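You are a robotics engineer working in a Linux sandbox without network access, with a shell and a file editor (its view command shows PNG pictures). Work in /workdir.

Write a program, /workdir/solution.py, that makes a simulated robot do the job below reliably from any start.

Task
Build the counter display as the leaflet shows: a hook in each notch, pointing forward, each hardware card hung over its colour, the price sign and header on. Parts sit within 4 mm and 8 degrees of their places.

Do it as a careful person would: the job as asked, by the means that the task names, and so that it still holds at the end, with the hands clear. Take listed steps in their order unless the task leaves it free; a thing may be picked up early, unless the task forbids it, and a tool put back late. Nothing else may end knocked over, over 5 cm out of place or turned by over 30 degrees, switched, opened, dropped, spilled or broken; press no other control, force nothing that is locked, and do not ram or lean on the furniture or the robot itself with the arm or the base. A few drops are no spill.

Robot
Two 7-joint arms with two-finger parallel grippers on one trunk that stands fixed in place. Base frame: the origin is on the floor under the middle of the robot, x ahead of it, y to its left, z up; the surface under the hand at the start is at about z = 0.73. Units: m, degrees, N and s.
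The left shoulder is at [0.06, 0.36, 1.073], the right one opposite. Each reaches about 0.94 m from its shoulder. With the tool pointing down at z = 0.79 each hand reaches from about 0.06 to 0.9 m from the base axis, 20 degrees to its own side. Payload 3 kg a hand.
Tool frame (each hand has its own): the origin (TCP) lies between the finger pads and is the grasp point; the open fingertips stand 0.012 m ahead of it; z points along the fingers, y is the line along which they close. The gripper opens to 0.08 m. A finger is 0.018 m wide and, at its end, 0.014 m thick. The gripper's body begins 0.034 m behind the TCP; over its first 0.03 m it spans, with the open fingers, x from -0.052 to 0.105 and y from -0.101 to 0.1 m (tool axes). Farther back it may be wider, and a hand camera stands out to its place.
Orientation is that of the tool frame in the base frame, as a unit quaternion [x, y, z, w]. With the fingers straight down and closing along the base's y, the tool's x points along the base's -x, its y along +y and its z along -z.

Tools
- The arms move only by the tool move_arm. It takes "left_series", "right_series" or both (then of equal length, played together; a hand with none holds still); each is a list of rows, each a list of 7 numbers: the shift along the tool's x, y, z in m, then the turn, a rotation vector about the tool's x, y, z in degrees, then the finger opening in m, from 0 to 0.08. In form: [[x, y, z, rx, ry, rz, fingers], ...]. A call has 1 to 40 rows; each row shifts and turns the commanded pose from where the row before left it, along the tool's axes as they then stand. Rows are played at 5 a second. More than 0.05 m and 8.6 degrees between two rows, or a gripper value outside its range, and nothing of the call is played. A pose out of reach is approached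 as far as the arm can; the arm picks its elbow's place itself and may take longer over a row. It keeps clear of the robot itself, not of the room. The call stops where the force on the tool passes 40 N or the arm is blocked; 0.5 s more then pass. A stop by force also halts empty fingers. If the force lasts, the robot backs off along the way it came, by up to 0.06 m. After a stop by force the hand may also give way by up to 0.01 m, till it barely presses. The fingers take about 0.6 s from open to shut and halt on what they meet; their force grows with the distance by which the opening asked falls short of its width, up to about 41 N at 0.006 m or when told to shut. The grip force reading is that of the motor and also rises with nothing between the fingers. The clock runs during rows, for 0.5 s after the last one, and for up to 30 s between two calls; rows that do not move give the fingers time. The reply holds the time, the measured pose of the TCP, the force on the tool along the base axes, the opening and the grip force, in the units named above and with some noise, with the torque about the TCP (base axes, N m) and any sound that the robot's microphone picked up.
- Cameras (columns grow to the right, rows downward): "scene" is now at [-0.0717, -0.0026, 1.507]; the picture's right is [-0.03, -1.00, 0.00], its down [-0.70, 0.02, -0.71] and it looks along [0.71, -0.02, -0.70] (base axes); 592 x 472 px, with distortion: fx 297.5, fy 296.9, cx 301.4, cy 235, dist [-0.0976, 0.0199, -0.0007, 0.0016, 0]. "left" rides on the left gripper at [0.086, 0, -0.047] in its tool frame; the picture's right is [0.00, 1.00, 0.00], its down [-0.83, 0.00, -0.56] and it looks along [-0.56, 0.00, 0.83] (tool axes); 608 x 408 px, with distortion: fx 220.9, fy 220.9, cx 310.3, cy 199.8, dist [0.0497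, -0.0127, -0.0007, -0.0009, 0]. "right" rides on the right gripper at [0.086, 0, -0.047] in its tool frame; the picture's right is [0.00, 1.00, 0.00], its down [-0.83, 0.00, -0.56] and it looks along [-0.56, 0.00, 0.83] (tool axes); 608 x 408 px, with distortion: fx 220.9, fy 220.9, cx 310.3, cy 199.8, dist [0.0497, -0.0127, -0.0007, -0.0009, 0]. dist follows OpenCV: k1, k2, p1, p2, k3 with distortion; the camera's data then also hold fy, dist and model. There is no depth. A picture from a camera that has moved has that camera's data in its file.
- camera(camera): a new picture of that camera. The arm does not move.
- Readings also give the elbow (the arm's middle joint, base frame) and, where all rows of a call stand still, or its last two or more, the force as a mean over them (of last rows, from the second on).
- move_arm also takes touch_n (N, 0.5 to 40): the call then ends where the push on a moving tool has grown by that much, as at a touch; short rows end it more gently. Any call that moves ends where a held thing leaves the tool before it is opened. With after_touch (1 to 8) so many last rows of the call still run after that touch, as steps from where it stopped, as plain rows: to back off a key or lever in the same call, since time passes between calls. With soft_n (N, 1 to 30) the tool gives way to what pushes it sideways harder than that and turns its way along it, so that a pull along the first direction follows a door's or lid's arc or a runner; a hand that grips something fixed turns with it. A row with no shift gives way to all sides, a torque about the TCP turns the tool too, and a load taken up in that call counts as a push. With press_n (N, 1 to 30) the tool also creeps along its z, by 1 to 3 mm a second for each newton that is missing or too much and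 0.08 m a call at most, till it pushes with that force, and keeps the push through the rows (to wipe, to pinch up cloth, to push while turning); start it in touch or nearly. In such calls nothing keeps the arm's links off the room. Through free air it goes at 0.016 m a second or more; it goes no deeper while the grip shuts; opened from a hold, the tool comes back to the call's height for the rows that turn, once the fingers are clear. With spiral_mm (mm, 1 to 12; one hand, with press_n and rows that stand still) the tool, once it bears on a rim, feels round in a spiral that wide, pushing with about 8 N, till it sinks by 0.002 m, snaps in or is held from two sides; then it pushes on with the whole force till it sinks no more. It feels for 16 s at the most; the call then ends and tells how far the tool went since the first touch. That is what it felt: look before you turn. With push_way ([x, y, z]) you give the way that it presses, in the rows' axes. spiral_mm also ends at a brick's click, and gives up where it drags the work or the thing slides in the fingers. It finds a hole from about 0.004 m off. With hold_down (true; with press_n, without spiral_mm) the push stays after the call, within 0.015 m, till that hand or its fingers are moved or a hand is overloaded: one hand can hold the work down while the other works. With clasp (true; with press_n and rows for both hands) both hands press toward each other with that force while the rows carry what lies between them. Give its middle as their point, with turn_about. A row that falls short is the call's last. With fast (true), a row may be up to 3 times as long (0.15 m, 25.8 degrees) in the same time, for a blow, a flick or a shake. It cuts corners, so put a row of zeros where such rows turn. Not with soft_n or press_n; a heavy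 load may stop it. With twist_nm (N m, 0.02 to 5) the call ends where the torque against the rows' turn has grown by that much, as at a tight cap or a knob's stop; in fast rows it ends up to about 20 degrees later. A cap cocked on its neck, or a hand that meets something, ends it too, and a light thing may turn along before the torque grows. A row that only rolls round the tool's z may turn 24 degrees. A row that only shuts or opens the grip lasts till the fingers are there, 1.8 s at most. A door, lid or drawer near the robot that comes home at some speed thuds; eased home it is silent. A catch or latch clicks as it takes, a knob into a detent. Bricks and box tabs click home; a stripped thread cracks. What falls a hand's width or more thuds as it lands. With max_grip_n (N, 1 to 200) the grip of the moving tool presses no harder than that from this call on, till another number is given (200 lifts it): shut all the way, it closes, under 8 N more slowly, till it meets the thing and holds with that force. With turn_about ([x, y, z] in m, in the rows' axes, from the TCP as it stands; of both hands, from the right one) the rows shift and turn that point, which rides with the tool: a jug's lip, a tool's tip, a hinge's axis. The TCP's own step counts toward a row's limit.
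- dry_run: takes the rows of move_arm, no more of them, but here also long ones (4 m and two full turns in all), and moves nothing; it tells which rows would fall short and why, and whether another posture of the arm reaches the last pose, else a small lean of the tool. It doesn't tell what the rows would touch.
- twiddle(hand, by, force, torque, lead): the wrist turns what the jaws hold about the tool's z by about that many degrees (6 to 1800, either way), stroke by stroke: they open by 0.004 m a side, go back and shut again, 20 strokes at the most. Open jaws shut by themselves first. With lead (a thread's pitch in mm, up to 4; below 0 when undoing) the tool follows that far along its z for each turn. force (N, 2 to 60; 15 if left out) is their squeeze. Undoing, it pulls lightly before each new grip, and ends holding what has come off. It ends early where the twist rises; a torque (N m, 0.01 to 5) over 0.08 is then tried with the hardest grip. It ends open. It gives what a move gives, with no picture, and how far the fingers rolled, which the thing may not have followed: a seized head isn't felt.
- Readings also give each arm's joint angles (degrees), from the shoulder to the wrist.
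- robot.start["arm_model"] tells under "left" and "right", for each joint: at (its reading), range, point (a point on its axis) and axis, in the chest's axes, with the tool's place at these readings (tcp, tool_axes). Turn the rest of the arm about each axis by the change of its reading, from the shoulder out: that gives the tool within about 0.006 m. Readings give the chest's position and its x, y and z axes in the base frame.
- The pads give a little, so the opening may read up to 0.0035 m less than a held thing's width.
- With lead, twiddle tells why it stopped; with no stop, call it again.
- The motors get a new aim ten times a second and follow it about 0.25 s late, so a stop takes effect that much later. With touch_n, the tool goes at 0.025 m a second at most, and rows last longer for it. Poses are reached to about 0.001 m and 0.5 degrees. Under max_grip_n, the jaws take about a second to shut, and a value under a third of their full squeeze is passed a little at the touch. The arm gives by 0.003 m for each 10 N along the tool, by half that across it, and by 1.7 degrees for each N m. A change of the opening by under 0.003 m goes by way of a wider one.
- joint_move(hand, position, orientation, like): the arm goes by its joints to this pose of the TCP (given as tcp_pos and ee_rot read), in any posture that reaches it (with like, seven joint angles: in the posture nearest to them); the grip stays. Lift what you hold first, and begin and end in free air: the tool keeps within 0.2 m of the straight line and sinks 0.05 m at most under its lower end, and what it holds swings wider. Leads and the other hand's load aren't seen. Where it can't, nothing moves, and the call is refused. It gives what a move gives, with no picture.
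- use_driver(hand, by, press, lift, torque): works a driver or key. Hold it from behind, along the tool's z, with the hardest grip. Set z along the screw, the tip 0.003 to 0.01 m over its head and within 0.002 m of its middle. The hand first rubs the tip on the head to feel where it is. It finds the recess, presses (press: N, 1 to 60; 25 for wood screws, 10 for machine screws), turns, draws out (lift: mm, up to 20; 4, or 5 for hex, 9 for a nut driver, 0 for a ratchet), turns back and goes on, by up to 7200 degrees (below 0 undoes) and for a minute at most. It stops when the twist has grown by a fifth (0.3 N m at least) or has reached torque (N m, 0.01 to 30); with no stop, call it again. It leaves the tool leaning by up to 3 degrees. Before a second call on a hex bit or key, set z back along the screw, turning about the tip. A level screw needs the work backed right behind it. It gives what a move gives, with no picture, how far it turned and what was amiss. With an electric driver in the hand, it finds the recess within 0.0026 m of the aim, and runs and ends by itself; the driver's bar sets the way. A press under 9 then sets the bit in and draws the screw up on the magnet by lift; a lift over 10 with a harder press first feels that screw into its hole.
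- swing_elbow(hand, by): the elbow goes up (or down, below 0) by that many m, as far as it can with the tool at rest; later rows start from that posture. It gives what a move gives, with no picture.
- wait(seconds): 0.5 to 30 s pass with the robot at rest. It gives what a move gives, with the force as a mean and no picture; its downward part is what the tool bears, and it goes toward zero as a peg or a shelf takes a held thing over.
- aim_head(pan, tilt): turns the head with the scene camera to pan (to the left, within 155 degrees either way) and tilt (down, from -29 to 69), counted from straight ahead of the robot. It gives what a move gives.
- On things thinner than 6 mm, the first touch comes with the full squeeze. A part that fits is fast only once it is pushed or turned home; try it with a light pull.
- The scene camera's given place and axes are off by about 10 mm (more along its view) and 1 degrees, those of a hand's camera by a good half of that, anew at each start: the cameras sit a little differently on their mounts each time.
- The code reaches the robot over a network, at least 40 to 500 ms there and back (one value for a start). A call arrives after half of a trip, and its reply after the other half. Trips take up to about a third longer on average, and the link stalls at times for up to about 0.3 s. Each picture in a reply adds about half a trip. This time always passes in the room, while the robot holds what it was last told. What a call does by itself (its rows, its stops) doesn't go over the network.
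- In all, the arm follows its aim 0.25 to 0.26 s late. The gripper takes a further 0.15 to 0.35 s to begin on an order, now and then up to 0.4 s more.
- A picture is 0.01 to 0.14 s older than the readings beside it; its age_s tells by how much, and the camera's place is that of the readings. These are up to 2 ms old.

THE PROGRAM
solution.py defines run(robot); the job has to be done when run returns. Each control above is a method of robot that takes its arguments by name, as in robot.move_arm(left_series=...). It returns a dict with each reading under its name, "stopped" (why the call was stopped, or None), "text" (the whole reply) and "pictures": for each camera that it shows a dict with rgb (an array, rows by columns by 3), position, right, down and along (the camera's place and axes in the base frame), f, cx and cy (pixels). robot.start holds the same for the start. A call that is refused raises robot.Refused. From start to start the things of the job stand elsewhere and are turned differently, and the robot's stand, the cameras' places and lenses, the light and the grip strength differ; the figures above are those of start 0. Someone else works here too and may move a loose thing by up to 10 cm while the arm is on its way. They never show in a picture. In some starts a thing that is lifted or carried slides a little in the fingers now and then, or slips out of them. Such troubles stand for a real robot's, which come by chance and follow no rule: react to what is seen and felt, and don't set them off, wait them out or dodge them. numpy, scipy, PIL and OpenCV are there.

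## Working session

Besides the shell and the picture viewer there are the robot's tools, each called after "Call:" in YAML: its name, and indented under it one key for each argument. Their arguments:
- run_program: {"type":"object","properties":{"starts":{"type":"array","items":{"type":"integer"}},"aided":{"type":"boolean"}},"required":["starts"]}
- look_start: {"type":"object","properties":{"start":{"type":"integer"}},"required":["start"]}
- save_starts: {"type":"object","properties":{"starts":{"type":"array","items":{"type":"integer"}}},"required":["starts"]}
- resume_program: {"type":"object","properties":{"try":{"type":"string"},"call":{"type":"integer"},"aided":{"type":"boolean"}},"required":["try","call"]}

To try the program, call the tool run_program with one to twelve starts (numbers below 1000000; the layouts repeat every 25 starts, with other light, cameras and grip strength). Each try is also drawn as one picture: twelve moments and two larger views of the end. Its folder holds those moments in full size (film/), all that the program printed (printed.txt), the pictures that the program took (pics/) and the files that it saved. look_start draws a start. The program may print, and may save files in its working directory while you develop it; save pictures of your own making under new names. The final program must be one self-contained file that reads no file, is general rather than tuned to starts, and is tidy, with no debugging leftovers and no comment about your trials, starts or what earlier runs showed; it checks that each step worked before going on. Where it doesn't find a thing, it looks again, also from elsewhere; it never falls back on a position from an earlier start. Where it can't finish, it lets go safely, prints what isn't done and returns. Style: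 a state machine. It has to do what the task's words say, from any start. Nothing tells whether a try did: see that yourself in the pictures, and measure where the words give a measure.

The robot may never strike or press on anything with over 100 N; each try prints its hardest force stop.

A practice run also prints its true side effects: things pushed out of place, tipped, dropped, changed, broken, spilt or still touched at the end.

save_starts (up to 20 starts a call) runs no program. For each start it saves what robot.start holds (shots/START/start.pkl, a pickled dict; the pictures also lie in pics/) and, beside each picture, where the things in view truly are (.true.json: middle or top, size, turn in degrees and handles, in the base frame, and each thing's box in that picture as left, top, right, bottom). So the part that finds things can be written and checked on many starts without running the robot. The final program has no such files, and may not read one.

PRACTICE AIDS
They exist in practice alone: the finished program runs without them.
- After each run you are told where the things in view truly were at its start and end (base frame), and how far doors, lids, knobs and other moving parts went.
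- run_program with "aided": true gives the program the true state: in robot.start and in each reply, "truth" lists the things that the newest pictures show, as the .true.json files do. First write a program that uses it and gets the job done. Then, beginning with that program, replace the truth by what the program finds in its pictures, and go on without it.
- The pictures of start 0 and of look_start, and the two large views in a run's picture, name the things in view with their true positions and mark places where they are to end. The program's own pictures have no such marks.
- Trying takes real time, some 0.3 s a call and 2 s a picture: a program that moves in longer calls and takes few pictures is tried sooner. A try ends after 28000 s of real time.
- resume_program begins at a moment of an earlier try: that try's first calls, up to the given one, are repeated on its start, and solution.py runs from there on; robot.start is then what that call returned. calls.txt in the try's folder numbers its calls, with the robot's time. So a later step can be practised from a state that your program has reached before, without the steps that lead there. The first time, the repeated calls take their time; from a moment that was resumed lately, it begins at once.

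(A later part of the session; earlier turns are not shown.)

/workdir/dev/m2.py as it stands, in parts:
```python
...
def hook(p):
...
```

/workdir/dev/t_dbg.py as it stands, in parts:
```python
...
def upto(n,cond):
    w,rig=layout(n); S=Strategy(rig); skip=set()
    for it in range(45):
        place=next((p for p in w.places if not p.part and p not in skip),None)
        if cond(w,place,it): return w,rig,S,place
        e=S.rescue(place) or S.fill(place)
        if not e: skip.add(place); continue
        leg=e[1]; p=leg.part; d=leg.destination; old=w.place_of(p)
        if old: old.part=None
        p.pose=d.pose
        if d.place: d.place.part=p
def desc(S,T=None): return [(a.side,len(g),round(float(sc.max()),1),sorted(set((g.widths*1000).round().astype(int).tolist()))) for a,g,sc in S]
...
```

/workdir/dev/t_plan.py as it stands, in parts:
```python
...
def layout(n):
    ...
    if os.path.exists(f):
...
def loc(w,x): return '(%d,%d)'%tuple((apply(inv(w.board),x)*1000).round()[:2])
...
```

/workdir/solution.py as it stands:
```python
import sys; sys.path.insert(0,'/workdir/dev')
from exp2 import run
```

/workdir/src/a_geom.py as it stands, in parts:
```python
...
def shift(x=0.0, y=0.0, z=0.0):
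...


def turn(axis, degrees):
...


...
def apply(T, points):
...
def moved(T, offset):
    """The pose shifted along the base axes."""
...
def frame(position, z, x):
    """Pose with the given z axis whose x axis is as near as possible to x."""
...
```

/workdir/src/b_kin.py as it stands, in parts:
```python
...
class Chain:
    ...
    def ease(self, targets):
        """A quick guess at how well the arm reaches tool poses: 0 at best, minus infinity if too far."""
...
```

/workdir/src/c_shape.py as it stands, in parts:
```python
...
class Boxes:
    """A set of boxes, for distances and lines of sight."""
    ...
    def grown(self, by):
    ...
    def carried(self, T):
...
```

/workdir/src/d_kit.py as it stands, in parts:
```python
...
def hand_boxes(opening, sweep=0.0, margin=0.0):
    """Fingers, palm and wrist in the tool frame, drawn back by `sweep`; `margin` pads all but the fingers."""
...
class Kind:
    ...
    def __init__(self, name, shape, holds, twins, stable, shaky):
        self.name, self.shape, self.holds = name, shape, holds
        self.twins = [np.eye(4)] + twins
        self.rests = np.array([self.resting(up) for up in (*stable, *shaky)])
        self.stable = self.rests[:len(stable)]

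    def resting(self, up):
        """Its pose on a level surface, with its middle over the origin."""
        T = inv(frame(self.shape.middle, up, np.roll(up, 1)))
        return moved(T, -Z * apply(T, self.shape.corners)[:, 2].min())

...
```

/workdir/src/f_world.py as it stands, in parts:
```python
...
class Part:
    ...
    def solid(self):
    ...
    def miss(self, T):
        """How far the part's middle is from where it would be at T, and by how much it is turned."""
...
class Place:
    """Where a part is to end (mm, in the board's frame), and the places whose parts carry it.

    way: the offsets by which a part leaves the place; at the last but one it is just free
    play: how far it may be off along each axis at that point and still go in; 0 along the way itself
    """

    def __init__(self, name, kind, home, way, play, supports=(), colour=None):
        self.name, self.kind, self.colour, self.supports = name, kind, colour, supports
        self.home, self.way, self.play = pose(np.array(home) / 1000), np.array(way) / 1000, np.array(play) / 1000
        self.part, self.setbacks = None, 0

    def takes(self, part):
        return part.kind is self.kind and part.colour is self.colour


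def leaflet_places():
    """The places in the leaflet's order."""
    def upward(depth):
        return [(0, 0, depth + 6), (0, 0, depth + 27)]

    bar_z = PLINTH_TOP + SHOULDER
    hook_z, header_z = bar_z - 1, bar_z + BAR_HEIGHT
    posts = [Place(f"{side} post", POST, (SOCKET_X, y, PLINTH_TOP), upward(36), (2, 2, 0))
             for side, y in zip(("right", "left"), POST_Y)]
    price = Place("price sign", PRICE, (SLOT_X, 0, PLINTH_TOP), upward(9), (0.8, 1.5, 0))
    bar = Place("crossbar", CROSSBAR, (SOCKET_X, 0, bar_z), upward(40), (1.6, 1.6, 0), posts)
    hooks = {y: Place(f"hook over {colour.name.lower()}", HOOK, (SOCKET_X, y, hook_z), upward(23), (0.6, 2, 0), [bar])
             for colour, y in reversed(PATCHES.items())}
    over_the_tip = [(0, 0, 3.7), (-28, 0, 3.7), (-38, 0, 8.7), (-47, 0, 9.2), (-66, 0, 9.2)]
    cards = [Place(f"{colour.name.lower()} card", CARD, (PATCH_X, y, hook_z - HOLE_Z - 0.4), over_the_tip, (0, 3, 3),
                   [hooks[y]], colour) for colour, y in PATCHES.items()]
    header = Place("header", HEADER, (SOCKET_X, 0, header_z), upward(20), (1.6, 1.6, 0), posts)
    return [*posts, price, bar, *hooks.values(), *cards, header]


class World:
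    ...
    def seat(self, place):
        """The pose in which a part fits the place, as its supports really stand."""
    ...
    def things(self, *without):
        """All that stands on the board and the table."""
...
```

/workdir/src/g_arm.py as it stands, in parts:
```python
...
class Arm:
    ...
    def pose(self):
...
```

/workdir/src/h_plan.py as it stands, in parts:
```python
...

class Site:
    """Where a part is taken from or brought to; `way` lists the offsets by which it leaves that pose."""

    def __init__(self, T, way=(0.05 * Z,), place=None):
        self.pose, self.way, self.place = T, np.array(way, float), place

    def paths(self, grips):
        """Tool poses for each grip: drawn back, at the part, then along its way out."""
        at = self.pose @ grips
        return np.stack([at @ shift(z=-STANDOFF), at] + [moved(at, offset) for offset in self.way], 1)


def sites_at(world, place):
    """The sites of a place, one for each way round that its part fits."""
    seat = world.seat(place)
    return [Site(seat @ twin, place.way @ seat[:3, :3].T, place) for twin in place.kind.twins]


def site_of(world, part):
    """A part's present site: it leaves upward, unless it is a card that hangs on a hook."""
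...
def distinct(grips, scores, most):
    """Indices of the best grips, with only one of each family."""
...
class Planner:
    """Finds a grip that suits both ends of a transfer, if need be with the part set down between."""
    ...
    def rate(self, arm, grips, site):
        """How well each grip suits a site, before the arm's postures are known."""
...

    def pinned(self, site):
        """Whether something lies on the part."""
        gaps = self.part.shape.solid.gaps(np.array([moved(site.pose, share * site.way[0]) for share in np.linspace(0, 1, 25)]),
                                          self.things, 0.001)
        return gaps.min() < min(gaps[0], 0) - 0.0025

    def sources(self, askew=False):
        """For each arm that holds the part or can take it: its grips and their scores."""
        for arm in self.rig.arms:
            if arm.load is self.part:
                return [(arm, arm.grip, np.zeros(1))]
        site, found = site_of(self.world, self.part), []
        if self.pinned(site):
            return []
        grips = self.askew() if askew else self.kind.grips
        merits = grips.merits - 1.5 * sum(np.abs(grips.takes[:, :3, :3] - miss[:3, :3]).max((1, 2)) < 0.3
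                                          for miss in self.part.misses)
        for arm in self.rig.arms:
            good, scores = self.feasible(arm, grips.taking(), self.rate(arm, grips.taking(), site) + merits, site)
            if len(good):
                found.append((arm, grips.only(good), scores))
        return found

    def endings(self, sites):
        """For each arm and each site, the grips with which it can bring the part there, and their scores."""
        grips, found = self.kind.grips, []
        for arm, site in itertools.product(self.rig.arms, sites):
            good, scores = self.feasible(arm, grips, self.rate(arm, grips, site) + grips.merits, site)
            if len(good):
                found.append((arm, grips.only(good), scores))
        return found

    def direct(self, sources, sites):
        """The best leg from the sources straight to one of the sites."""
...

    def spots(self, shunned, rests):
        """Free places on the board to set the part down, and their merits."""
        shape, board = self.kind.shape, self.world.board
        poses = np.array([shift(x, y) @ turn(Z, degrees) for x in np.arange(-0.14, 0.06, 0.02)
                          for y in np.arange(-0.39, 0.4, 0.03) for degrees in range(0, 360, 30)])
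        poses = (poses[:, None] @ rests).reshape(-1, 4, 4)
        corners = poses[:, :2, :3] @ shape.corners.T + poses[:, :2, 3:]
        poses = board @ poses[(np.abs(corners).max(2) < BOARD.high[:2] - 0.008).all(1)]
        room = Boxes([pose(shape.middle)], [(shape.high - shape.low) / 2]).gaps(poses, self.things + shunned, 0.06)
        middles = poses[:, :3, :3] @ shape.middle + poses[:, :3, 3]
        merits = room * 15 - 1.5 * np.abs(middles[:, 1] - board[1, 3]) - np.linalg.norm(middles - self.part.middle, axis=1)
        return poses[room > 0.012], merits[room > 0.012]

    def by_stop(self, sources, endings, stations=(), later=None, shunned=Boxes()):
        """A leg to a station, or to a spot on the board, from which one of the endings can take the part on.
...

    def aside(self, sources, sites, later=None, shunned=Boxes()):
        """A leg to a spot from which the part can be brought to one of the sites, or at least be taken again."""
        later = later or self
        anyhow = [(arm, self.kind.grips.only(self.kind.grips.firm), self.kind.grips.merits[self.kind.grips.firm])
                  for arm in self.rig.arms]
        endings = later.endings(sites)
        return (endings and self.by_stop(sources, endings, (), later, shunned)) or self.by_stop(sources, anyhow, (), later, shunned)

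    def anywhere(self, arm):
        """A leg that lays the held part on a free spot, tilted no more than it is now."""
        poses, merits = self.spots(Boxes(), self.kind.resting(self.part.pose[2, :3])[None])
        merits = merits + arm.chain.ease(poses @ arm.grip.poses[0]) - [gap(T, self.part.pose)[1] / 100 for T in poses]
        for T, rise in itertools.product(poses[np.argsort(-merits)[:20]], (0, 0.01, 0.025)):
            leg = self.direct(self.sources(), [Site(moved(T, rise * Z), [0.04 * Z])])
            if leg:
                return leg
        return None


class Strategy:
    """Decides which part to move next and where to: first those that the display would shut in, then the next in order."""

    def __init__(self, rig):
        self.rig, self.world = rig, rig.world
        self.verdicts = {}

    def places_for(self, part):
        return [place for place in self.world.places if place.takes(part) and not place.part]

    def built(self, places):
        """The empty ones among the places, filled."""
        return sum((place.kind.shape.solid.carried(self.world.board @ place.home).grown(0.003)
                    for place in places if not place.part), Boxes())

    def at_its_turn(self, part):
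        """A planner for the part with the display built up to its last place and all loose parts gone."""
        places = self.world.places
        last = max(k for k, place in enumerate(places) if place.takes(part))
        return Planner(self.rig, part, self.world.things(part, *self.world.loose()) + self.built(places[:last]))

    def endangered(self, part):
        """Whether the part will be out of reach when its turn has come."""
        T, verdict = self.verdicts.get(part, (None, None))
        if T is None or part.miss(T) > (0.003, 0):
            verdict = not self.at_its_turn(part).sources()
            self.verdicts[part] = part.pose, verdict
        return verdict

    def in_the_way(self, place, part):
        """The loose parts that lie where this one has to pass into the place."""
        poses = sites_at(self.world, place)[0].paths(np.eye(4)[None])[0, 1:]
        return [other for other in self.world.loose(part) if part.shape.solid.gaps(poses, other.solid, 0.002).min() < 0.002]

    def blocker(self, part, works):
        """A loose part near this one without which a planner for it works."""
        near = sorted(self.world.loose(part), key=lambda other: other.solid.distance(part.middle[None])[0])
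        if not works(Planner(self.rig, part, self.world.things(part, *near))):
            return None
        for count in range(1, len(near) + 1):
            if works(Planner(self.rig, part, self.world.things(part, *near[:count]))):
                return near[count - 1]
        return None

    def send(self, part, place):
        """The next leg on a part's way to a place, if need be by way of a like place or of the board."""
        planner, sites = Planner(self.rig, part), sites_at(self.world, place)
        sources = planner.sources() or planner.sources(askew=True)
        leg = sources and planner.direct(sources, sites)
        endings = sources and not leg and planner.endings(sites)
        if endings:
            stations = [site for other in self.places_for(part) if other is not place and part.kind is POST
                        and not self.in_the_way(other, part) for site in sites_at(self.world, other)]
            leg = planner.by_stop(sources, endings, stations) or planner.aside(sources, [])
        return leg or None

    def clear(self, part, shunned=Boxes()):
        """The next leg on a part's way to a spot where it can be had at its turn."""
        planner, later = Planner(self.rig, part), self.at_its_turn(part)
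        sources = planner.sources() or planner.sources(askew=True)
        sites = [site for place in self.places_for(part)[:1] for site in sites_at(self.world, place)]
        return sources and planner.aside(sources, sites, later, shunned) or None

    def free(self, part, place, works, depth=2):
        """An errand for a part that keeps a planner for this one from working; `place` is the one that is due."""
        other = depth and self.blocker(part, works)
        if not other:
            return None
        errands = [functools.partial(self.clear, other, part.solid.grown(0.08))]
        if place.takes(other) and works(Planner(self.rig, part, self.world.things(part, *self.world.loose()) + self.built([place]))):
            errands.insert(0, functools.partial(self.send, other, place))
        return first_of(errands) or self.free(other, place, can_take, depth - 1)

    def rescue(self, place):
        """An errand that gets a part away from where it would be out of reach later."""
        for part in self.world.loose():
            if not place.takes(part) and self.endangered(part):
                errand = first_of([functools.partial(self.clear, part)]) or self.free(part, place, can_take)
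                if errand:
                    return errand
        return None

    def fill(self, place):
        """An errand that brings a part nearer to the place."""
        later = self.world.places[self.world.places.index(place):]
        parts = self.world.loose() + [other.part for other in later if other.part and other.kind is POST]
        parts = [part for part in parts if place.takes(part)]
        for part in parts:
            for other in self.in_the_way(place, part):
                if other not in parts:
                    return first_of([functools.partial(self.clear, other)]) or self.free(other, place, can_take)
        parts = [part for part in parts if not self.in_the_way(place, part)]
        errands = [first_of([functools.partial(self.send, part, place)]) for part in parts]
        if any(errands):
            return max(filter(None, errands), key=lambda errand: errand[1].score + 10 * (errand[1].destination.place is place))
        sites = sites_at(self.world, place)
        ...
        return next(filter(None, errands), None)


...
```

View /workdir/v/a.png

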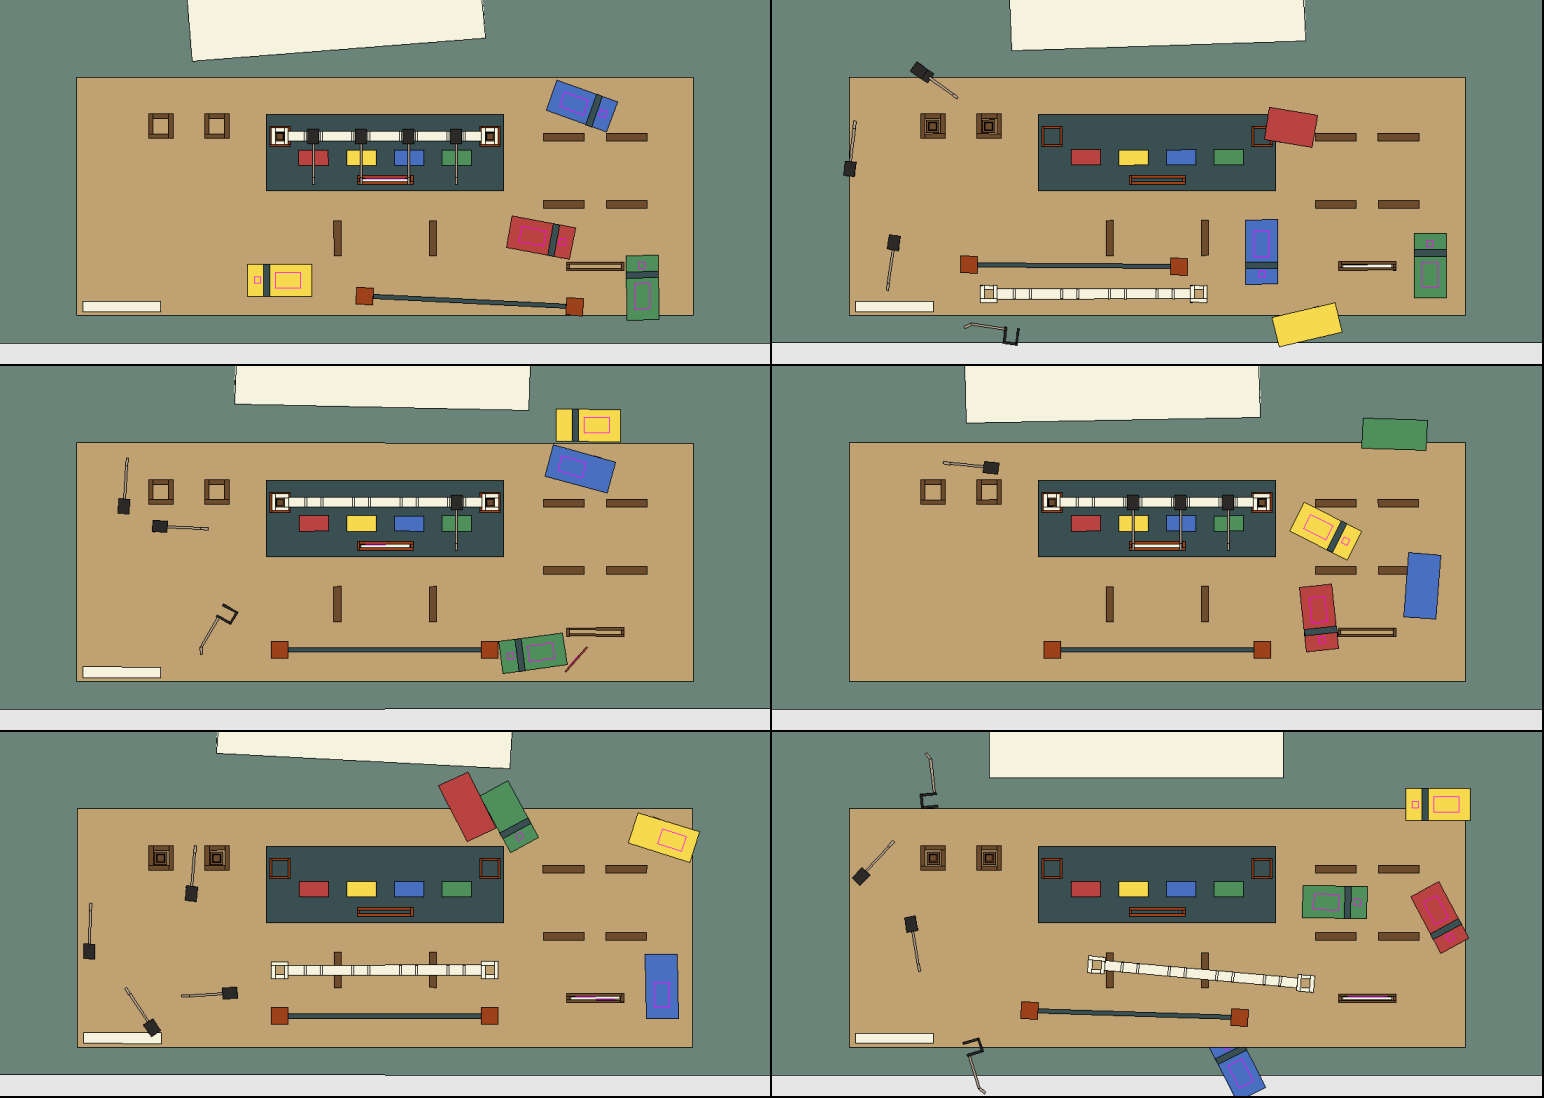

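```bash
cd /workdir; export OMP_NUM_THREADS=1; python - <<'EOF'
p='/workdir/src/h_plan.py'; s=open(p).read()
a=s.index('class Strategy')
s=s[:a]+'''class Strategy:
    """Decides which part to move next and where to: first those that the display would shut in, then the next in order.

    It answers with errands: a function that plans a leg from where the part is, and the leg that it gives now."""

    def __init__(self, rig):
        self.rig, self.world = rig, rig.world
        self.verdicts, self.slack = {}, 0.0

    def planner(self, part):
        """A planner for things as they stand; the hand may push loose parts aside by the slack."""
        loose = self.world.loose(part)
        small = [other for other in loose if other.kind in (HOOK, CARD)]
        return Planner(self.rig, part, sum((other.solid.grown(-self.slack) for other in small), self.world.things(part, *small)))

    def alone(self, part, filled=()):
        """A planner for the part with all loose parts gone and these places filled."""
        built = [place.kind.shape.solid.carried(self.world.board @ place.home).grown(0.003) for place in filled if not place.part]
        return Planner(self.rig, part, sum(built, self.world.things(part, *self.world.loose())))

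    def at_its_turn(self, part):
        places = self.world.places
        return self.alone(part, places[:max(k for k, place in enumerate(places) if place.takes(part))])

    def places_for(self, part):
        return [place for place in self.world.places if place.takes(part) and not place.part]

    def endangered(self, part):
        """Whether the part will be out of reach when its turn has come."""
        T, verdict = self.verdicts.get(part, (None, None))
        if T is None or part.miss(T)[0] > 0.003 or part.miss(T)[1] > 3:
            verdict = not self.at_its_turn(part).sources()
            self.verdicts[part] = part.pose, verdict
        return verdict

    def in_the_way(self, place, part):
        """The loose parts that lie where this one has to pass into the place."""
        poses = sites_at(self.world, place)[0].paths(np.eye(4)[None])[0, 1:]
        return [other for other in self.world.loose(part) if part.shape.solid.gaps(poses, other.solid, 0.002).min() < 0]

    def send(self, part, place):
        """The next leg on a part's way to a place, if need be by way of a like place or of the board."""
        planner, sites = self.planner(part), sites_at(self.world, place)
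        sources = planner.any_sources()
        leg = sources and planner.direct(sources, sites)
        endings = sources and not leg and planner.endings(sites)
        if endings:
            stations = [site for other in self.places_for(part) if other is not place and part.kind is POST
                        and not self.in_the_way(other, part) for site in sites_at(self.world, other)]
            leg = planner.by_stop(sources, endings, stations) or planner.aside(sources, [])
        return leg

    def clear(self, part, shunned=Boxes()):
        """The next leg on a part's way to a spot where it can be had at its turn."""
        planner = self.planner(part)
        sources = planner.any_sources()
        sites = [site for place in self.places_for(part)[:1] for site in sites_at(self.world, place)]
        return sources and planner.aside(sources, sites, self.at_its_turn(part), shunned)

    def hindrances(self, part, T, options):
        """For a few of the grips on the part at T: the loose parts in the hand's way, and the room that it needs."""
        found = []
        for _, grips, scores in options:
            for k in distinct(grips, scores, 30):
                hand = hand_boxes(grips.spans[k] + 2 * FINGER_SPARE, STANDOFF, 0.005).carried(T @ grips.takes[k])
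                hand += hand.carried(shift(z=0.04))
                others = [other for other in self.world.loose(part) if hand.gaps(np.eye(4)[None], other.solid, 0.002)[0] < 0.001]
                found.append((len(others) - 0.1 * scores[k], others, hand))
        return [(others, hand) for _, others, hand in sorted(found, key=lambda option: option[0])]

    def unblock(self, part, hindrances, place, depth=2):
        """An errand that takes one of the hindrances out of the way; `place` is the one that is due."""
        tried = set()
        for others, hand in hindrances:
            for other in others:
                if other not in tried:
                    tried.add(other)
                    plans = [functools.partial(self.clear, other, hand.grown(0.01))]
                    if place.takes(other) and self.alone(part, [place]).any_sources():
                        plans.insert(0, functools.partial(self.send, other, place))
                    errand = first_of(plans) or depth and self.uncover(other, place, depth - 1)
                    if errand:
                        return errand
        return None

    def uncover(self, part, place, depth=2):
        """An errand that helps the hand to get at the part."""
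        planner = self.planner(part)
        lying_on = [other for other in self.world.loose(part) if planner.pinned(other.solid)]
        if lying_on:
            return self.unblock(part, [(lying_on, part.solid.grown(0.05))], place, depth)
        if not planner.any_sources():
            return self.unblock(part, self.hindrances(part, part.pose, self.alone(part).any_sources()), place, depth)
        return None

    def rescue(self, place):
        """An errand that gets a part away from where it would be out of reach later."""
        errands = (first_of([functools.partial(self.clear, part)]) or self.uncover(part, place)
                   for part in self.world.loose() if not place.takes(part) and self.endangered(part))
        return next(filter(None, errands), None)

    def fill(self, place):
        """An errand that brings a part nearer to the place."""
        later = self.world.places[self.world.places.index(place):]
        parts = self.world.loose() + [other.part for other in later if other.part and other.kind is POST]
        parts = [part for part in parts if place.takes(part)]
        for part in parts:
            intruders = [other for other in self.in_the_way(place, part) if other not in parts]
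            if intruders:
                return self.unblock(part, [(intruders, Boxes())], place)
        parts = [part for part in parts if not self.in_the_way(place, part)]
        errands = [first_of([functools.partial(self.send, part, place)]) for part in parts]
        if any(errands):
            return max(filter(None, errands), key=lambda errand: errand[1].score + 10 * (errand[1].destination.place is place))
        site = sites_at(self.world, place)[0]
        errands = (self.uncover(part, place)
                   or self.unblock(part, self.hindrances(part, site.pose, self.alone(part).endings([site])), place)
                   for part in parts)
        return next(filter(None, errands), None)

    def errand(self, place):
        """What to do next while this place is due."""
        for step in (self.rescue, self.fill):
            for self.slack in (0.0, 0.003, 0.007):
                errand = step(place)
                if errand:
                    return errand
        return None


def first_of(plans):
    """The first plan that yields a leg, and that leg."""
    for plan in plans:
        leg = plan()
        if leg:
            return plan, leg
    return None
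'''
s=s.replace('''    def pinned(self, site):
        """Whether something lies on the part."""
        gaps = self.part.shape.solid.gaps(np.array([moved(site.pose, share * site.way[0]) for share in np.linspace(0, 1, 25)]),
                                          self.things, 0.001)
''','''    def pinned(self, things):
        """Whether one of the things lies on the part."""
        way = site_of(self.world, self.part).way[0]
        gaps = self.part.shape.solid.gaps(np.array([moved(self.part.pose, share * way) for share in np.linspace(0, 1, 25)]),
                                          things, 0.001)
''')
s=s.replace("        if self.pinned(site):\n","        if self.pinned(self.things):\n")
s=s.replace('''    def endings(self, sites):''','''    def any_sources(self):
        return self.sources() or self.sources(askew=True)

    def endings(self, sites):''')
s=s.replace('''    seat = world.seat(place)
    return [Site(seat @ twin, place.way @ seat[:3, :3].T, place) for twin in place.kind.twins]
''','''    seat = world.seat(place) @ shift(z=place.drop)
    return [Site(seat @ twin, (place.way - place.drop * Z) @ seat[:3, :3].T, place) for twin in place.kind.twins]
''')
open(p,'w').write(s)
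p='/workdir/src/f_world.py'; s=open(p).read()
s=s.replace('''    play: how far it may be off along each axis at that point and still go in; 0 along the way itself
''','''    play: how far it may be off along each axis at that point and still go in; 0 along the way itself
    drop: how far over the place it is let go, where the fingers have no room lower down or nothing may be pressed
''')
s=s.replace("supports=(), colour=None):\n        self.name, self.kind, self.colour, self.supports = name, kind, colour, supports\n","supports=(), drop=0, colour=None):\n        self.name, self.kind, self.colour, self.supports, self.drop = name, kind, colour, supports, drop / 1000\n")
s=s.replace("(0.6, 2, 0), [bar])","(0.6, 2, 0), [bar], 6)").replace("[hooks[y]], colour)","[hooks[y]], 1.5, colour)")
open(p,'w').write(s)
EOF
sed -i 's/e=S.rescue(place) or S.fill(place)/e=S.errand(place)/; s/range(45)/range(26)/' dev/t_plan.py dev/t_dbg.py
(timeout 560 python dev/t_plan.py 0 1 2 3 4 5 6  > /tmp/a.txt 2>&1 &  timeout 560 python dev/t_plan.py 8 10 11 13 16 18 19 21 23 > /tmp/b.txt 2>&1; wait); cat /tmp/a.txt /tmp/b.txt
```

```text
0 12s 17 legs; red card(195,-254)~>(-120,-180); hook(-27,204)>(-60,180); hook(-65,393)>(-60,180); hook(161,333)>(-20,240)
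1 12s 17 legs; yellow card(187,-218)~>(-120,150); hook(-5,283)>(-80,300); hook(-60,531)>(-60,270); red card(-60,-223)>(-120,300)
2 10s 17 legs; red card(121,-19)~>(-40,240); hook(-106,404)>(-140,330); hook(27,293)>(-140,330); hook(158,377)~>(-100,360)
3 9s 17 legs; yellow card(142,-246)>(-100,270); hook(41,328)>(-40,150); blue card(-60,-301)>(-100,-210); green card(168,-394)~>(-120,270)
4 7s 15 legs; red card(134,-216)~>(-100,180); hook(209,327)~~>(-100,270)
5 20s 17 legs; NONE right post; hook(-96,380)>(-140,60); hook(68,436)>(-140,-90); hook(-196,237)>(-140,90); NONE hook over red; header(-99,118)>(0,330); blue card(-16,-159)>(-100,-150); green card(175,-341)~>(-100,-180)
6 32s 17 legs; post(100,320)>left post; hook(-94,428)>(-100,240); hook(-108,530)>(-80,240); hook(113,379)>(-80,270); NONE hook over red; green card(183,-340)~>(-120,270)
8 13s 18 legs; yellow card(161,-148)~>(40,-240); hook(-127,400)>(-140,330); hook(-51,233)>(-60,150); red card(179,-256)~~>(-100,270); blue card(170,-332)>(-60,-150)
10 9s 15 legs; yellow card(154,-136)>(-40,240); hook(-89,310)>(-140,270)
11 10s 17 legs; hook(-10,360)>(-60,0); hook(-74,445)>(-60,0); hook(202,303)>(-20,390); yellow card(194,-265)~>(-60,-150)
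13 27s 23 legs; hook(-8,211)>(-120,270); hook(49,292)>(-140,270); hook(-67,467)>(-20,270); hook(-20,270)>(-40,240); hook(-40,240)>(-40,270); hook(-40,270)>(-120,240); hook(-120,240)>(-60,270); hook(-60,270)>(-140,270); yellow card(195,-290)~>(-120,270); green card(-130,-211)>(-100,-210)
16 16s 18 legs; red card(173,-118)~>(-100,-210); green card(159,-177)>(40,-240); hook(-118,349)>(-120,270); hook(78,274)>(-80,240); yellow card(129,-399)>(-100,240)
18 32s 21 legs; hook(-23,346)>(-20,270); hook(95,403)>(-60,270); hook(-198,254)>(-60,330); hook(-60,330)>(-100,300); hook(-100,300)>(-80,270); hook(-80,270)>(-80,270); hook(-80,270)>(-140,270); NONE hook over red; yellow card(176,-401)>(-40,270); blue card(-197,-114)>(-100,300)
19 15s 16 legs; hook(20,250)>(-60,270); hook(25,396)>(-80,240); hook(201,338)>(-60,270)
21 12s 17 legs; red card(153,19)~>(0,240); hook(-18,379)>(-120,270); hook(-98,512)>(-140,270); yellow card(-161,-201)>(-80,270)
23 23s 15 legs; NONE crossbar; hook(-41,210)>(-80,240); red card(142,-275)>(-100,240); blue card(-50,-93)~~>(-100,270)
```

```bash
cd /workdir; export OMP_NUM_THREADS=1; python - <<'EOF'
p='/workdir/src/h_plan.py'; s=open(p).read()
a=s.index('    def spots(self'); b=s.index('    def aside(self')
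s=s[:a]+'''    def spots(self, shunned, rest):
        """Free places on the board to set the part down in one way, and their merits."""
        shape, board = self.kind.shape, self.world.board
        poses = SPOTS @ rest
        corners = poses[:, :2, :3] @ shape.corners.T + poses[:, :2, 3:]
        poses = board @ poses[(np.abs(corners).max(2) < BOARD.high[:2] - 0.006).all(1)]
        room = Boxes([pose(shape.middle)], [(shape.high - shape.low) / 2]).gaps(poses, self.things + shunned, 0.05)
        middles = poses[:, :3, :3] @ shape.middle + poses[:, :3, 3]
        merits = room * 15 - np.abs(middles[:, 1] - board[1, 3]) - np.linalg.norm(middles - self.part.middle, axis=1)
        return poses[room > 0.008], merits[room > 0.008]

    def promise(self, options, poses):
        """A quick guess at how well the best of the grips suits each pose; all these rest in the same way."""
        best = np.full(len(poses), -np.inf)
        for arm, grips, scores in options if len(poses) else ():
            chosen = distinct(grips, np.where(grips.gaps(poses[0], self.ground, 0.002) > 0.0007, scores, -np.inf), 30)
            if len(chosen):
                best = np.maximum(best, (arm.chain.ease(poses[:, None] @ grips.poses[chosen]) + scores[chosen]).max(1))
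        return best

    def by_stop(self, sources, endings, stations=(), later=None, shunned=Boxes()):
        """A leg to a station, or to a spot on the board, from which one of the endings can take the part on.

        `later` is a planner for things as they will stand by then."""
        later = later or self
        spots = [later.spots(self.things + shunned, rest) for rest in self.kind.stable]
        promise = np.concatenate([self.promise(sources, poses) + self.promise(endings, poses) for poses, _ in spots])
        poses, merits = map(np.concatenate, zip(*spots))
        order = np.argsort(-(merits + promise))[:np.isfinite(promise).sum()]
        order = order[np.unique(np.geomspace(1, len(order), 200).astype(int)) - 1] if len(order) else order
        found = []
        for site, merit in [(site, 1) for site in stations] + [(Site(poses[k], [0.04 * Z]), merits[k]) for k in order]:
            suits = all(any(np.isfinite(planner.rate(arm, grips, site)).any() for arm, grips, _ in options)
                        for planner, options in ((later, endings), (self, sources)))
            first = suits and self.direct(sources, [site])
            second = first and later.direct(endings, [site])
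            if second:
                first.score += second.score + merit
                found.append(first)
            if len(found) >= 8:
                break
        return max(found, key=lambda leg: leg.score, default=None)

'''+s[b:]
s=s.replace("self.spots(Boxes(), self.kind.resting(self.part.pose[2, :3])[None])","self.spots(Boxes(), self.kind.resting(self.part.pose[2, :3]))")
s=s.replace('''class Site:''','''SPOTS = np.array([shift(x, y) @ turn(Z, degrees) for x in np.arange(-0.15, 0.05, 0.015)
                  for y in np.arange(-0.4, 0.41, 0.025) for degrees in range(0, 360, 30)])


class Site:''')
open(p,'w').write(s)
EOF
(timeout 560 python dev/t_plan.py 0 1 2 3 4 5 6  > /tmp/a.txt 2>&1 &  timeout 560 python dev/t_plan.py 8 10 11 13 16 18 19 21 23 > /tmp/b.txt 2>&1; wait); cat /tmp/a.txt /tmp/b.txt
cat > dev/t_d2.py <<'EOF'
from t_dbg import *
w,rig=layout(5); S=Strategy(rig); post=w.parts[2]; place=w.places[0]
print([o.name for o in S.in_the_way(place,post)]); P=S.planner(post); print(desc(P.sources()),desc(P.endings(sites_at(w,place))),desc(S.alone(post).endings(sites_at(w,place))))
red=w.parts[5]; P=S.planner(red); print('red',inv(w.board)@red.pose,desc(P.any_sources()),desc(S.alone(red).any_sources()),P.pinned(P.things))
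w,rig=layout(6); S=Strategy(rig)
h=min([p for p in w.parts if p.kind is HOOK],key=lambda p:np.linalg.norm(apply(inv(w.board),p.middle)[:2]-(.138,.266)))
print([[o.name+loc(w,o.middle) for o in os] for os,_ in S.hindrances(h,h.pose,S.alone(h).any_sources())])
for post in w.parts[2:4]:
    leg=S.clear(post); print(leg and loc(w,leg.destination.pose[:3,3]), desc(S.planner(post).sources()))
EOF
python dev/t_d2.py
```

```text
0 17s 17 legs; red card(195,-254)~>(-135,-175); hook(-27,204)>(-60,175); hook(-65,393)>(-60,175); hook(161,333)>(-15,250)
1 15s 17 legs; yellow card(187,-218)~>(-135,175); hook(-5,283)>(-30,225); hook(-60,531)>(-105,325); red card(-60,-223)>(-60,175)
2 13s 15 legs; red card(121,-19)>(-45,225); hook(-106,404)>(-135,275); hook(27,293)>(-135,275); NONE hook over red
3 13s 17 legs; yellow card(142,-246)>(-105,250); hook(41,328)>(-45,150); blue card(-60,-301)>(-105,-400); green card(168,-394)>(-75,250)
4 10s 15 legs; red card(134,-216)>(-105,-400); hook(209,327)~~>(-90,250)
5 22s 17 legs; NONE right post; hook(-96,380)>(-150,100); hook(68,436)>(-45,150); hook(-196,237)>(-150,75); NONE hook over red; header(-99,118)>(0,200); blue card(-16,-159)>(-105,-150); green card(175,-341)~>(-105,-175)
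6 31s 17 legs; post(100,320)>left post; hook(-94,428)>(-90,250); hook(-108,530)>(-105,250); hook(113,379)>(-60,275); NONE hook over red; green card(183,-340)~>(-135,275)
8 19s 18 legs; yellow card(161,-148)~>(30,-250); hook(-127,400)>(-150,275); hook(-51,233)>(-60,175); red card(179,-256)~~>(-60,-175); blue card(170,-332)>(-45,-150)
10 10s 15 legs; yellow card(154,-136)>(-60,-225); hook(-89,310)>(-150,275)
11 13s 17 legs; hook(-10,360)>(-45,175); hook(-74,445)>(-150,75); hook(202,303)>(-15,350); yellow card(194,-265)~>(-45,-150)
13 20s 18 legs; hook(-8,211)>(-135,250); hook(109,371)>(-150,250); hook(-67,467)~>(-60,400); yellow card(195,-290)~>(-105,-400); green card(-130,-211)>(-120,275)
16 42s 17 legs; green card(159,-177)>(45,-225); hook(-118,349)>(-120,275); hook(78,274)>(-90,250); header(-126,0)>(-135,-200); NONE red card; yellow card(129,-399)>(-90,175)
18 23s 17 legs; hook(-23,346)>(-90,300); hook(95,403)>(-60,250); hook(-198,254)~>(-150,200); NONE hook over red; yellow card(176,-401)>(-105,-200); blue card(-197,-114)>(-105,-200)
19 14s 17 legs; crossbar(-22,-30)>(-60,250); hook(20,250)>(-45,250); hook(25,396)>(-75,250); hook(201,338)>(-30,250)
21 15s 17 legs; red card(153,19)>(-60,-175); hook(-98,512)>(-105,250); hook(-18,379)>(-60,275); yellow card(-161,-201)>(-45,225)
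23 13s 17 legs; crossbar(161,-13)~~>(0,-200); hook(-75,399)>(-105,250); red card(142,-275)>(-75,250); blue card(-50,-93)~~>(-105,250)
['red card']
[('left', 538, 1.9, [12, 18])] [('left', 99, 0.1, [12, 18]), ('left', 99, 0.1, [12, 18]), ('left', 99, 0.1, [12, 18]), ('left', 99, 0.1, [12, 18]), ('right', 926, 1.9, [12, 18]), ('right', 905, 1.8, [12, 18]), ('right', 922, 1.9, [12, 18]), ('right', 943, 1.9, [12, 18])] [('left', 99, 0.1, [12, 18]), ('left', 99, 0.1, [12, 18]), ('left', 99, 0.1, [12, 18]), ('left', 99, 0.1, [12, 18]), ('right', 928, 1.9, [12, 18]), ('right', 914, 1.8, [12, 18]), ('right', 939, 1.9, [12, 18]), ('right', 949, 1.9, [12, 18])]
red [[ 0.116 -0.986  0.121  0.098]
 [ 0.664  0.167  0.729 -0.191]
 [-0.739 -0.004  0.674  0.033]
 [ 0.     0.     0.     1.   ]] [('right', 240, 1.6, [31, 46])] [('right', 240, 1.6, [31, 46])] False
[['post(100,320)', 'post(100,240)'], ['post(100,320)', 'post(100,240)']]
(7,323) [('left', 911, 1.7, [12, 18])]
None [('left', 481, 1.8, [12, 18]), ('right', 285, 1.5, [12, 18])]
```

```bash
cd /workdir; export OMP_NUM_THREADS=1; python - <<'EOF'
p='/workdir/src/d_kit.py'; s=open(p).read()
s=s.replace('''        self.stable = self.rests[:len(stable)]
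''','''        self.stable = [self.resting(np.array(up)) for up in sorted({tuple(np.round(twin[:3, :3] @ up))
                                                                    for up in stable for twin in self.twins})]
''')
s=s.replace("frame(self.shape.middle, up, np.roll(up, 1))","frame(self.shape.middle, up, np.eye(3)[np.abs(up).argmin()])")
open(p,'w').write(s)
EOF
(timeout 560 python dev/t_plan.py 0 1 2 3 4 5 6  > /tmp/a.txt 2>&1 &  timeout 560 python dev/t_plan.py 8 10 11 13 16 18 19 21 23 > /tmp/b.txt 2>&1; wait); cat /tmp/a.txt /tmp/b.txt
```

```text
0 12s 17 legs; red card(195,-254)~>(-135,-175); hook(-27,204)>(-60,175); hook(-65,393)>(-60,175); hook(161,333)>(-15,250)
1 13s 17 legs; yellow card(187,-218)~>(-135,175); hook(-5,283)>(-30,225); hook(-60,531)>(-90,300); red card(-60,-223)>(-60,175)
2 11s 15 legs; red card(121,-19)>(-45,225); hook(-106,404)>(-135,275); hook(27,293)>(-135,275); NONE hook over red
3 9s 17 legs; yellow card(142,-246)>(-105,250); hook(41,328)>(-45,150); blue card(-60,-301)>(-105,-400); green card(168,-394)>(-75,250)
4 7s 15 legs; red card(134,-216)>(-105,-400); hook(209,327)~~>(-90,250)
5 18s 20 legs; red card(98,-191)>(-120,-150); hook(68,436)>(-45,150); hook(-96,380)>(-150,100); hook(-196,237)>(-150,75); hook(162,315)~>(-105,375); blue card(-16,-159)>(-105,-150); green card(175,-341)~>(-105,-175)
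6 17s 20 legs; post(100,320)>left post; post(100,240)>(-45,325); hook(138,266)>(-150,250); hook(-94,428)>(-90,275); hook(-108,530)>(-105,250); hook(113,379)>(-30,275); green card(183,-340)~>(-135,275)
8 13s 18 legs; yellow card(161,-148)~>(30,-250); hook(-127,400)>(-150,275); hook(-51,233)>(-60,175); red card(179,-256)~~>(-60,-175); blue card(170,-332)>(-45,-150)
10 8s 15 legs; yellow card(154,-136)>(-60,-225); hook(-89,310)>(-150,275)
11 11s 17 legs; hook(-10,360)>(-45,175); hook(-74,445)>(-150,75); hook(202,303)>(-15,350); yellow card(194,-265)~>(-45,-150)
13 13s 18 legs; hook(-8,211)>(-135,250); hook(109,371)>(-150,250); hook(-67,467)~>(-60,400); yellow card(195,-290)~>(-105,-400); green card(-130,-211)>(-120,275)
16 32s 17 legs; green card(159,-177)>(45,-225); hook(-118,349)>(-120,275); hook(78,274)>(-90,250); header(-126,0)>(-135,-200); NONE red card; yellow card(129,-399)>(-75,175)
18 21s 17 legs; hook(-23,346)>(-75,275); hook(95,403)>(-60,250); hook(-198,254)~>(-150,200); NONE hook over red; yellow card(176,-401)>(-105,-200); blue card(-197,-114)>(-105,-200)
19 13s 17 legs; crossbar(-22,-30)>(-60,250); hook(20,250)>(-45,250); hook(25,396)>(-60,275); hook(201,338)>(-30,250)
21 17s 17 legs; red card(153,19)>(-60,-175); hook(-98,512)>(-105,250); hook(-18,379)>(-60,275); yellow card(-161,-201)>(-45,225)
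23 13s 17 legs; crossbar(161,-13)~~>(0,-200); hook(-75,399)>(-105,250); red card(142,-275)>(-75,250); blue card(-50,-93)~~>(-105,250)
```

```bash
cd /workdir; ls runs/007_start1/pics | sed -n 6,14p; grep -n camera runs/007_start1/calls.txt | head -4
```

```text
000_scene.png
009_right.json
009_right.png
014_right.json
014_right.png
023_right.json
023_right.png
035_right.json
035_right.png
7:7 10.8 s camera
12:12 14.9 s camera
19:19 22.9 s camera
28:28 37.4 s camera
```

Call:
run_program:
  starts: [10,19]
  aided: true

```text
start 10: the program ran to its end; ended at 1299 s after 1001 calls; force stops 0; side effects: none; picture: runs/010_start10/film.png
truly, at the start (base frame, m): display post middle [0.825, 0.21, 0.835], turned -90.0 degrees; display post middle [0.825, 0.29, 0.835], turned -90.0 degrees; display crossbar middle [0.665, -0.03, 0.76], turned -90.0 degrees; display hook middle [0.666, 0.464, 0.742], turned 151.0 degrees; display hook middle [0.815, 0.34, 0.752], turned -105.0 degrees; display hook middle [0.637, 0.279, 0.752], turned -15.0 degrees; display hook middle [0.568, 0.265, 0.752], turned 151.0 degrees; red hardware card middle [0.646, -0.408, 0.747], turned 115.0 degrees; yellow hardware card middle [0.879, -0.166, 0.747], turned -176.0 degrees; blue hardware card middle [0.766, -0.36, 0.747], turned 171.0 degrees; green hardware card middle [0.568, -0.221, 0.747], turned -164.0 degrees; price sign middle [0.625, -0.33, 0.761], turned -90.0 degrees; header sign middle [0.606, -0.001, 0.773], turned -95.0 degrees; counter display board middle [0.725, -0.03, 0.746], turned -90.0 degrees; display plinth middle [0.787, -0.03, 0.766], turned -90.0 degrees
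truly, at the end (base frame, m): display post middle [0.825, 0.21, 0.835], turned -90.0 degrees; display post middle [0.825, 0.29, 0.835], turned -90.0 degrees; display crossbar middle [0.665, -0.03, 0.76], turned -90.0 degrees; display hook middle [0.666, 0.464, 0.742], turned 151.0 degrees; display hook middle [0.815, 0.34, 0.752], turned -105.0 degrees; display hook middle [0.637, 0.279, 0.752], turned -15.0 degrees; display hook middle [0.568, 0.265, 0.752], turned 151.0 degrees; red hardware card middle [0.646, -0.408, 0.747], turned 115.0 degrees; yellow hardware card middle [0.879, -0.166, 0.747], turned -176.0 degrees; blue hardware card middle [0.766, -0.36, 0.747], turned 171.0 degrees; green hardware card middle [0.568, -0.221, 0.747], turned -164.0 degrees; price sign middle [0.625, -0.33, 0.761], turned -90.0 degrees; header sign middle [0.606, -0.001, 0.773], turned -95.0 degrees
een
  recover #325 t=416
  survey #326 t=419
survey: the plinth is nowhere to be seen
  recover #350 t=448
  survey #351 t=451
survey: the plinth is nowhere to be seen
  recover #375 t=481
  survey #376 t=483
survey: the plinth is nowhere to be seen
  recover #400 t=513
  survey #401 t=516
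survey: the plinth is nowhere to be seen
  recover #425 t=545
  survey #426 t=548
survey: the plinth is nowhere to be seen
  recover #450 t=578
  survey #451 t=580
survey: the plinth is nowhere to be seen
  recover #475 t=610
  survey #476 t=613
survey: the plinth is nowhere to be seen
  recover #500 t=643
  survey #501 t=645
survey: the plinth is nowhere to be seen
  recover #525 t=675
  survey #526 t=678
survey: the plinth is nowhere to be seen
  recover #550 t=707
  survey #551 t=710
survey: the plinth is nowhere to be seen
  recover #575 t=739
  survey #576 t=742
survey: the plinth is nowhere to be seen
  recover #600 t=772
  survey #601 t=774
survey: the plinth is nowhere to be seen
  recover #625 t=804
  survey #626 t=807
survey: the plinth is nowhere to be seen
  recover #650 t=837
  survey #651 t=840
survey: the plinth is nowhere to be seen
  recover #675 t=870
  survey #676 t=872
survey: the plinth is nowhere to be seen
  recover #700 t=902
  survey #701 t=905
survey: the plinth is nowhere to be seen
  recover #725 t=935
  survey #726 t=938
survey: the plinth is nowhere to be seen
  recover #750 t=968
  survey #751 t=971
survey: the plinth is nowhere to be seen
  recover #775 t=1001
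  survey #776 t=1003
survey: the plinth is nowhere to be seen
  recover #800 t=1033
  survey #801 t=1036
survey: the plinth is nowhere to be seen
  recover #825 t=1066
  survey #826 t=1068
survey: the plinth is nowhere to be seen
  recover #850 t=1098
  survey #851 t=1101
survey: the plinth is nowhere to be seen
  recover #875 t=1131
  survey #876 t=1133
survey: the plinth is nowhere to be seen
  recover #900 t=1164
  survey #901 t=1166
survey: the plinth is nowhere to be seen
  recover #925 t=1196
  survey #926 t=1199
survey: the plinth is nowhere to be seen
  recover #950 t=1229
  survey #951 t=1232
survey: the plinth is nowhere to be seen
  recover #975 t=1262
  survey #976 t=1265
survey: the plinth is nowhere to be seen
  finish #1000 t=1295
Not done: right post, left post, price sign, crossbar, hook over green, hook over blue, hook over yellow, hook over red, red card, yellow card, blue card, green card, header
end t=1299 real 1636 cpu 50 mem 344 calls 1001 pics 440 troubles 40

start 19: the program ran to its end; ended at 1489 s after 1001 calls; force stops 0; side effects: none; picture: runs/010_start19/film.png
truly, at the start (base frame, m): display post middle [0.825, 0.11, 0.835], turned -90.0 degrees; display post middle [0.825, 0.19, 0.835], turned -90.0 degrees; display crossbar middle [0.703, -0.16, 0.756], turned -89.0 degrees; display hook middle [0.593, 0.14, 0.752], turned -75.0 degrees; display hook middle [0.927, 0.208, 0.746], turned 94.0 degrees; display hook middle [0.745, 0.119, 0.752], turned -7.0 degrees; display hook middle [0.75, 0.265, 0.752], turned 5.0 degrees; red hardware card middle [0.6, -0.341, 0.747], turned 106.0 degrees; yellow hardware card middle [0.592, -0.476, 0.747], turned -143.0 degrees; blue hardware card middle [0.536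, -0.362, 0.743], turned -162.0 degrees; green hardware card middle [0.738, -0.549, 0.747], turned -107.0 degrees; price sign middle [0.625, -0.43, 0.761], turned -90.0 degrees; header sign middle [0.6, -0.13, 0.773], turned -90.0 degrees; counter display board middle [0.725, -0.13, 0.746], turned -90.0 degrees; display plinth middle [0.787, -0.13, 0.766], turned -90.0 degrees
truly, at the end (base frame, m): display post middle [0.825, 0.11, 0.835], turned -90.0 degrees; display post middle [0.825, 0.19, 0.835], turned -90.0 degrees; display crossbar middle [0.703, -0.16, 0.756], turned -89.0 degrees; display hook middle [0.593, 0.14, 0.752], turned -75.0 degrees; display hook middle [0.927, 0.208, 0.746], turned 94.0 degrees; display hook middle [0.745, 0.119, 0.752], turned -7.0 degrees; display hook middle [0.75, 0.265, 0.752], turned 5.0 degrees; red hardware card middle [0.6, -0.341, 0.747], turned 106.0 degrees; yellow hardware card middle [0.592, -0.476, 0.747], turned -143.0 degrees; blue hardware card middle [0.536, -0.362, 0.743], turned -162.0 degrees; green hardware card middle [0.738, -0.549, 0.747], turned -107.0 degrees; price sign middle [0.625, -0.43, 0.761], turned -90.0 degrees; header sign middle [0.6, -0.13, 0.773], turned -90.0 degrees
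cover #325 t=479
  survey #326 t=482
survey: the plinth is nowhere to be seen
  recover #350 t=516
  survey #351 t=519
survey: the plinth is nowhere to be seen
  recover #375 t=553
  survey #376 t=556
survey: the plinth is nowhere to be seen
  recover #400 t=591
  survey #401 t=594
survey: the plinth is nowhere to be seen
  recover #425 t=628
  survey #426 t=631
survey: the plinth is nowhere to be seen
  recover #450 t=665
  survey #451 t=668
survey: the plinth is nowhere to be seen
  recover #475 t=702
  survey #476 t=705
survey: the plinth is nowhere to be seen
  recover #500 t=739
  survey #501 t=742
survey: the plinth is nowhere to be seen
  recover #525 t=776
  survey #526 t=779
survey: the plinth is nowhere to be seen
  recover #550 t=813
  survey #551 t=816
survey: the plinth is nowhere to be seen
  recover #575 t=850
  survey #576 t=853
survey: the plinth is nowhere to be seen
  recover #600 t=888
  survey #601 t=891
survey: the plinth is nowhere to be seen
  recover #625 t=925
  survey #626 t=928
survey: the plinth is nowhere to be seen
  recover #650 t=962
  survey #651 t=965
survey: the plinth is nowhere to be seen
  recover #675 t=1000
  survey #676 t=1003
survey: the plinth is nowhere to be seen
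  recover #700 t=1037
  survey #701 t=1040
survey: the plinth is nowhere to be seen
  recover #725 t=1075
  survey #726 t=1078
survey: the plinth is nowhere to be seen
  recover #750 t=1112
  survey #751 t=1115
survey: the plinth is nowhere to be seen
  recover #775 t=1149
  survey #776 t=1152
survey: the plinth is nowhere to be seen
  recover #800 t=1186
  survey #801 t=1189
survey: the plinth is nowhere to be seen
  recover #825 t=1224
  survey #826 t=1226
survey: the plinth is nowhere to be seen
  recover #850 t=1261
  survey #851 t=1264
survey: the plinth is nowhere to be seen
  recover #875 t=1298
  survey #876 t=1301
survey: the plinth is nowhere to be seen
  recover #900 t=1336
  survey #901 t=1339
survey: the plinth is nowhere to be seen
  recover #925 t=1373
  survey #926 t=1376
survey: the plinth is nowhere to be seen
  recover #950 t=1410
  survey #951 t=1413
survey: the plinth is nowhere to be seen
  recover #975 t=1448
  survey #976 t=1451
survey: the plinth is nowhere to be seen
  finish #1000 t=1485
Not done: right post, left post, price sign, crossbar, hook over green, hook over blue, hook over yellow, hook over red, red card, yellow card, blue card, green card, header
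end t=1489 real 1729 cpu 50 mem 354 calls 1001 pics 440 troubles 40
```

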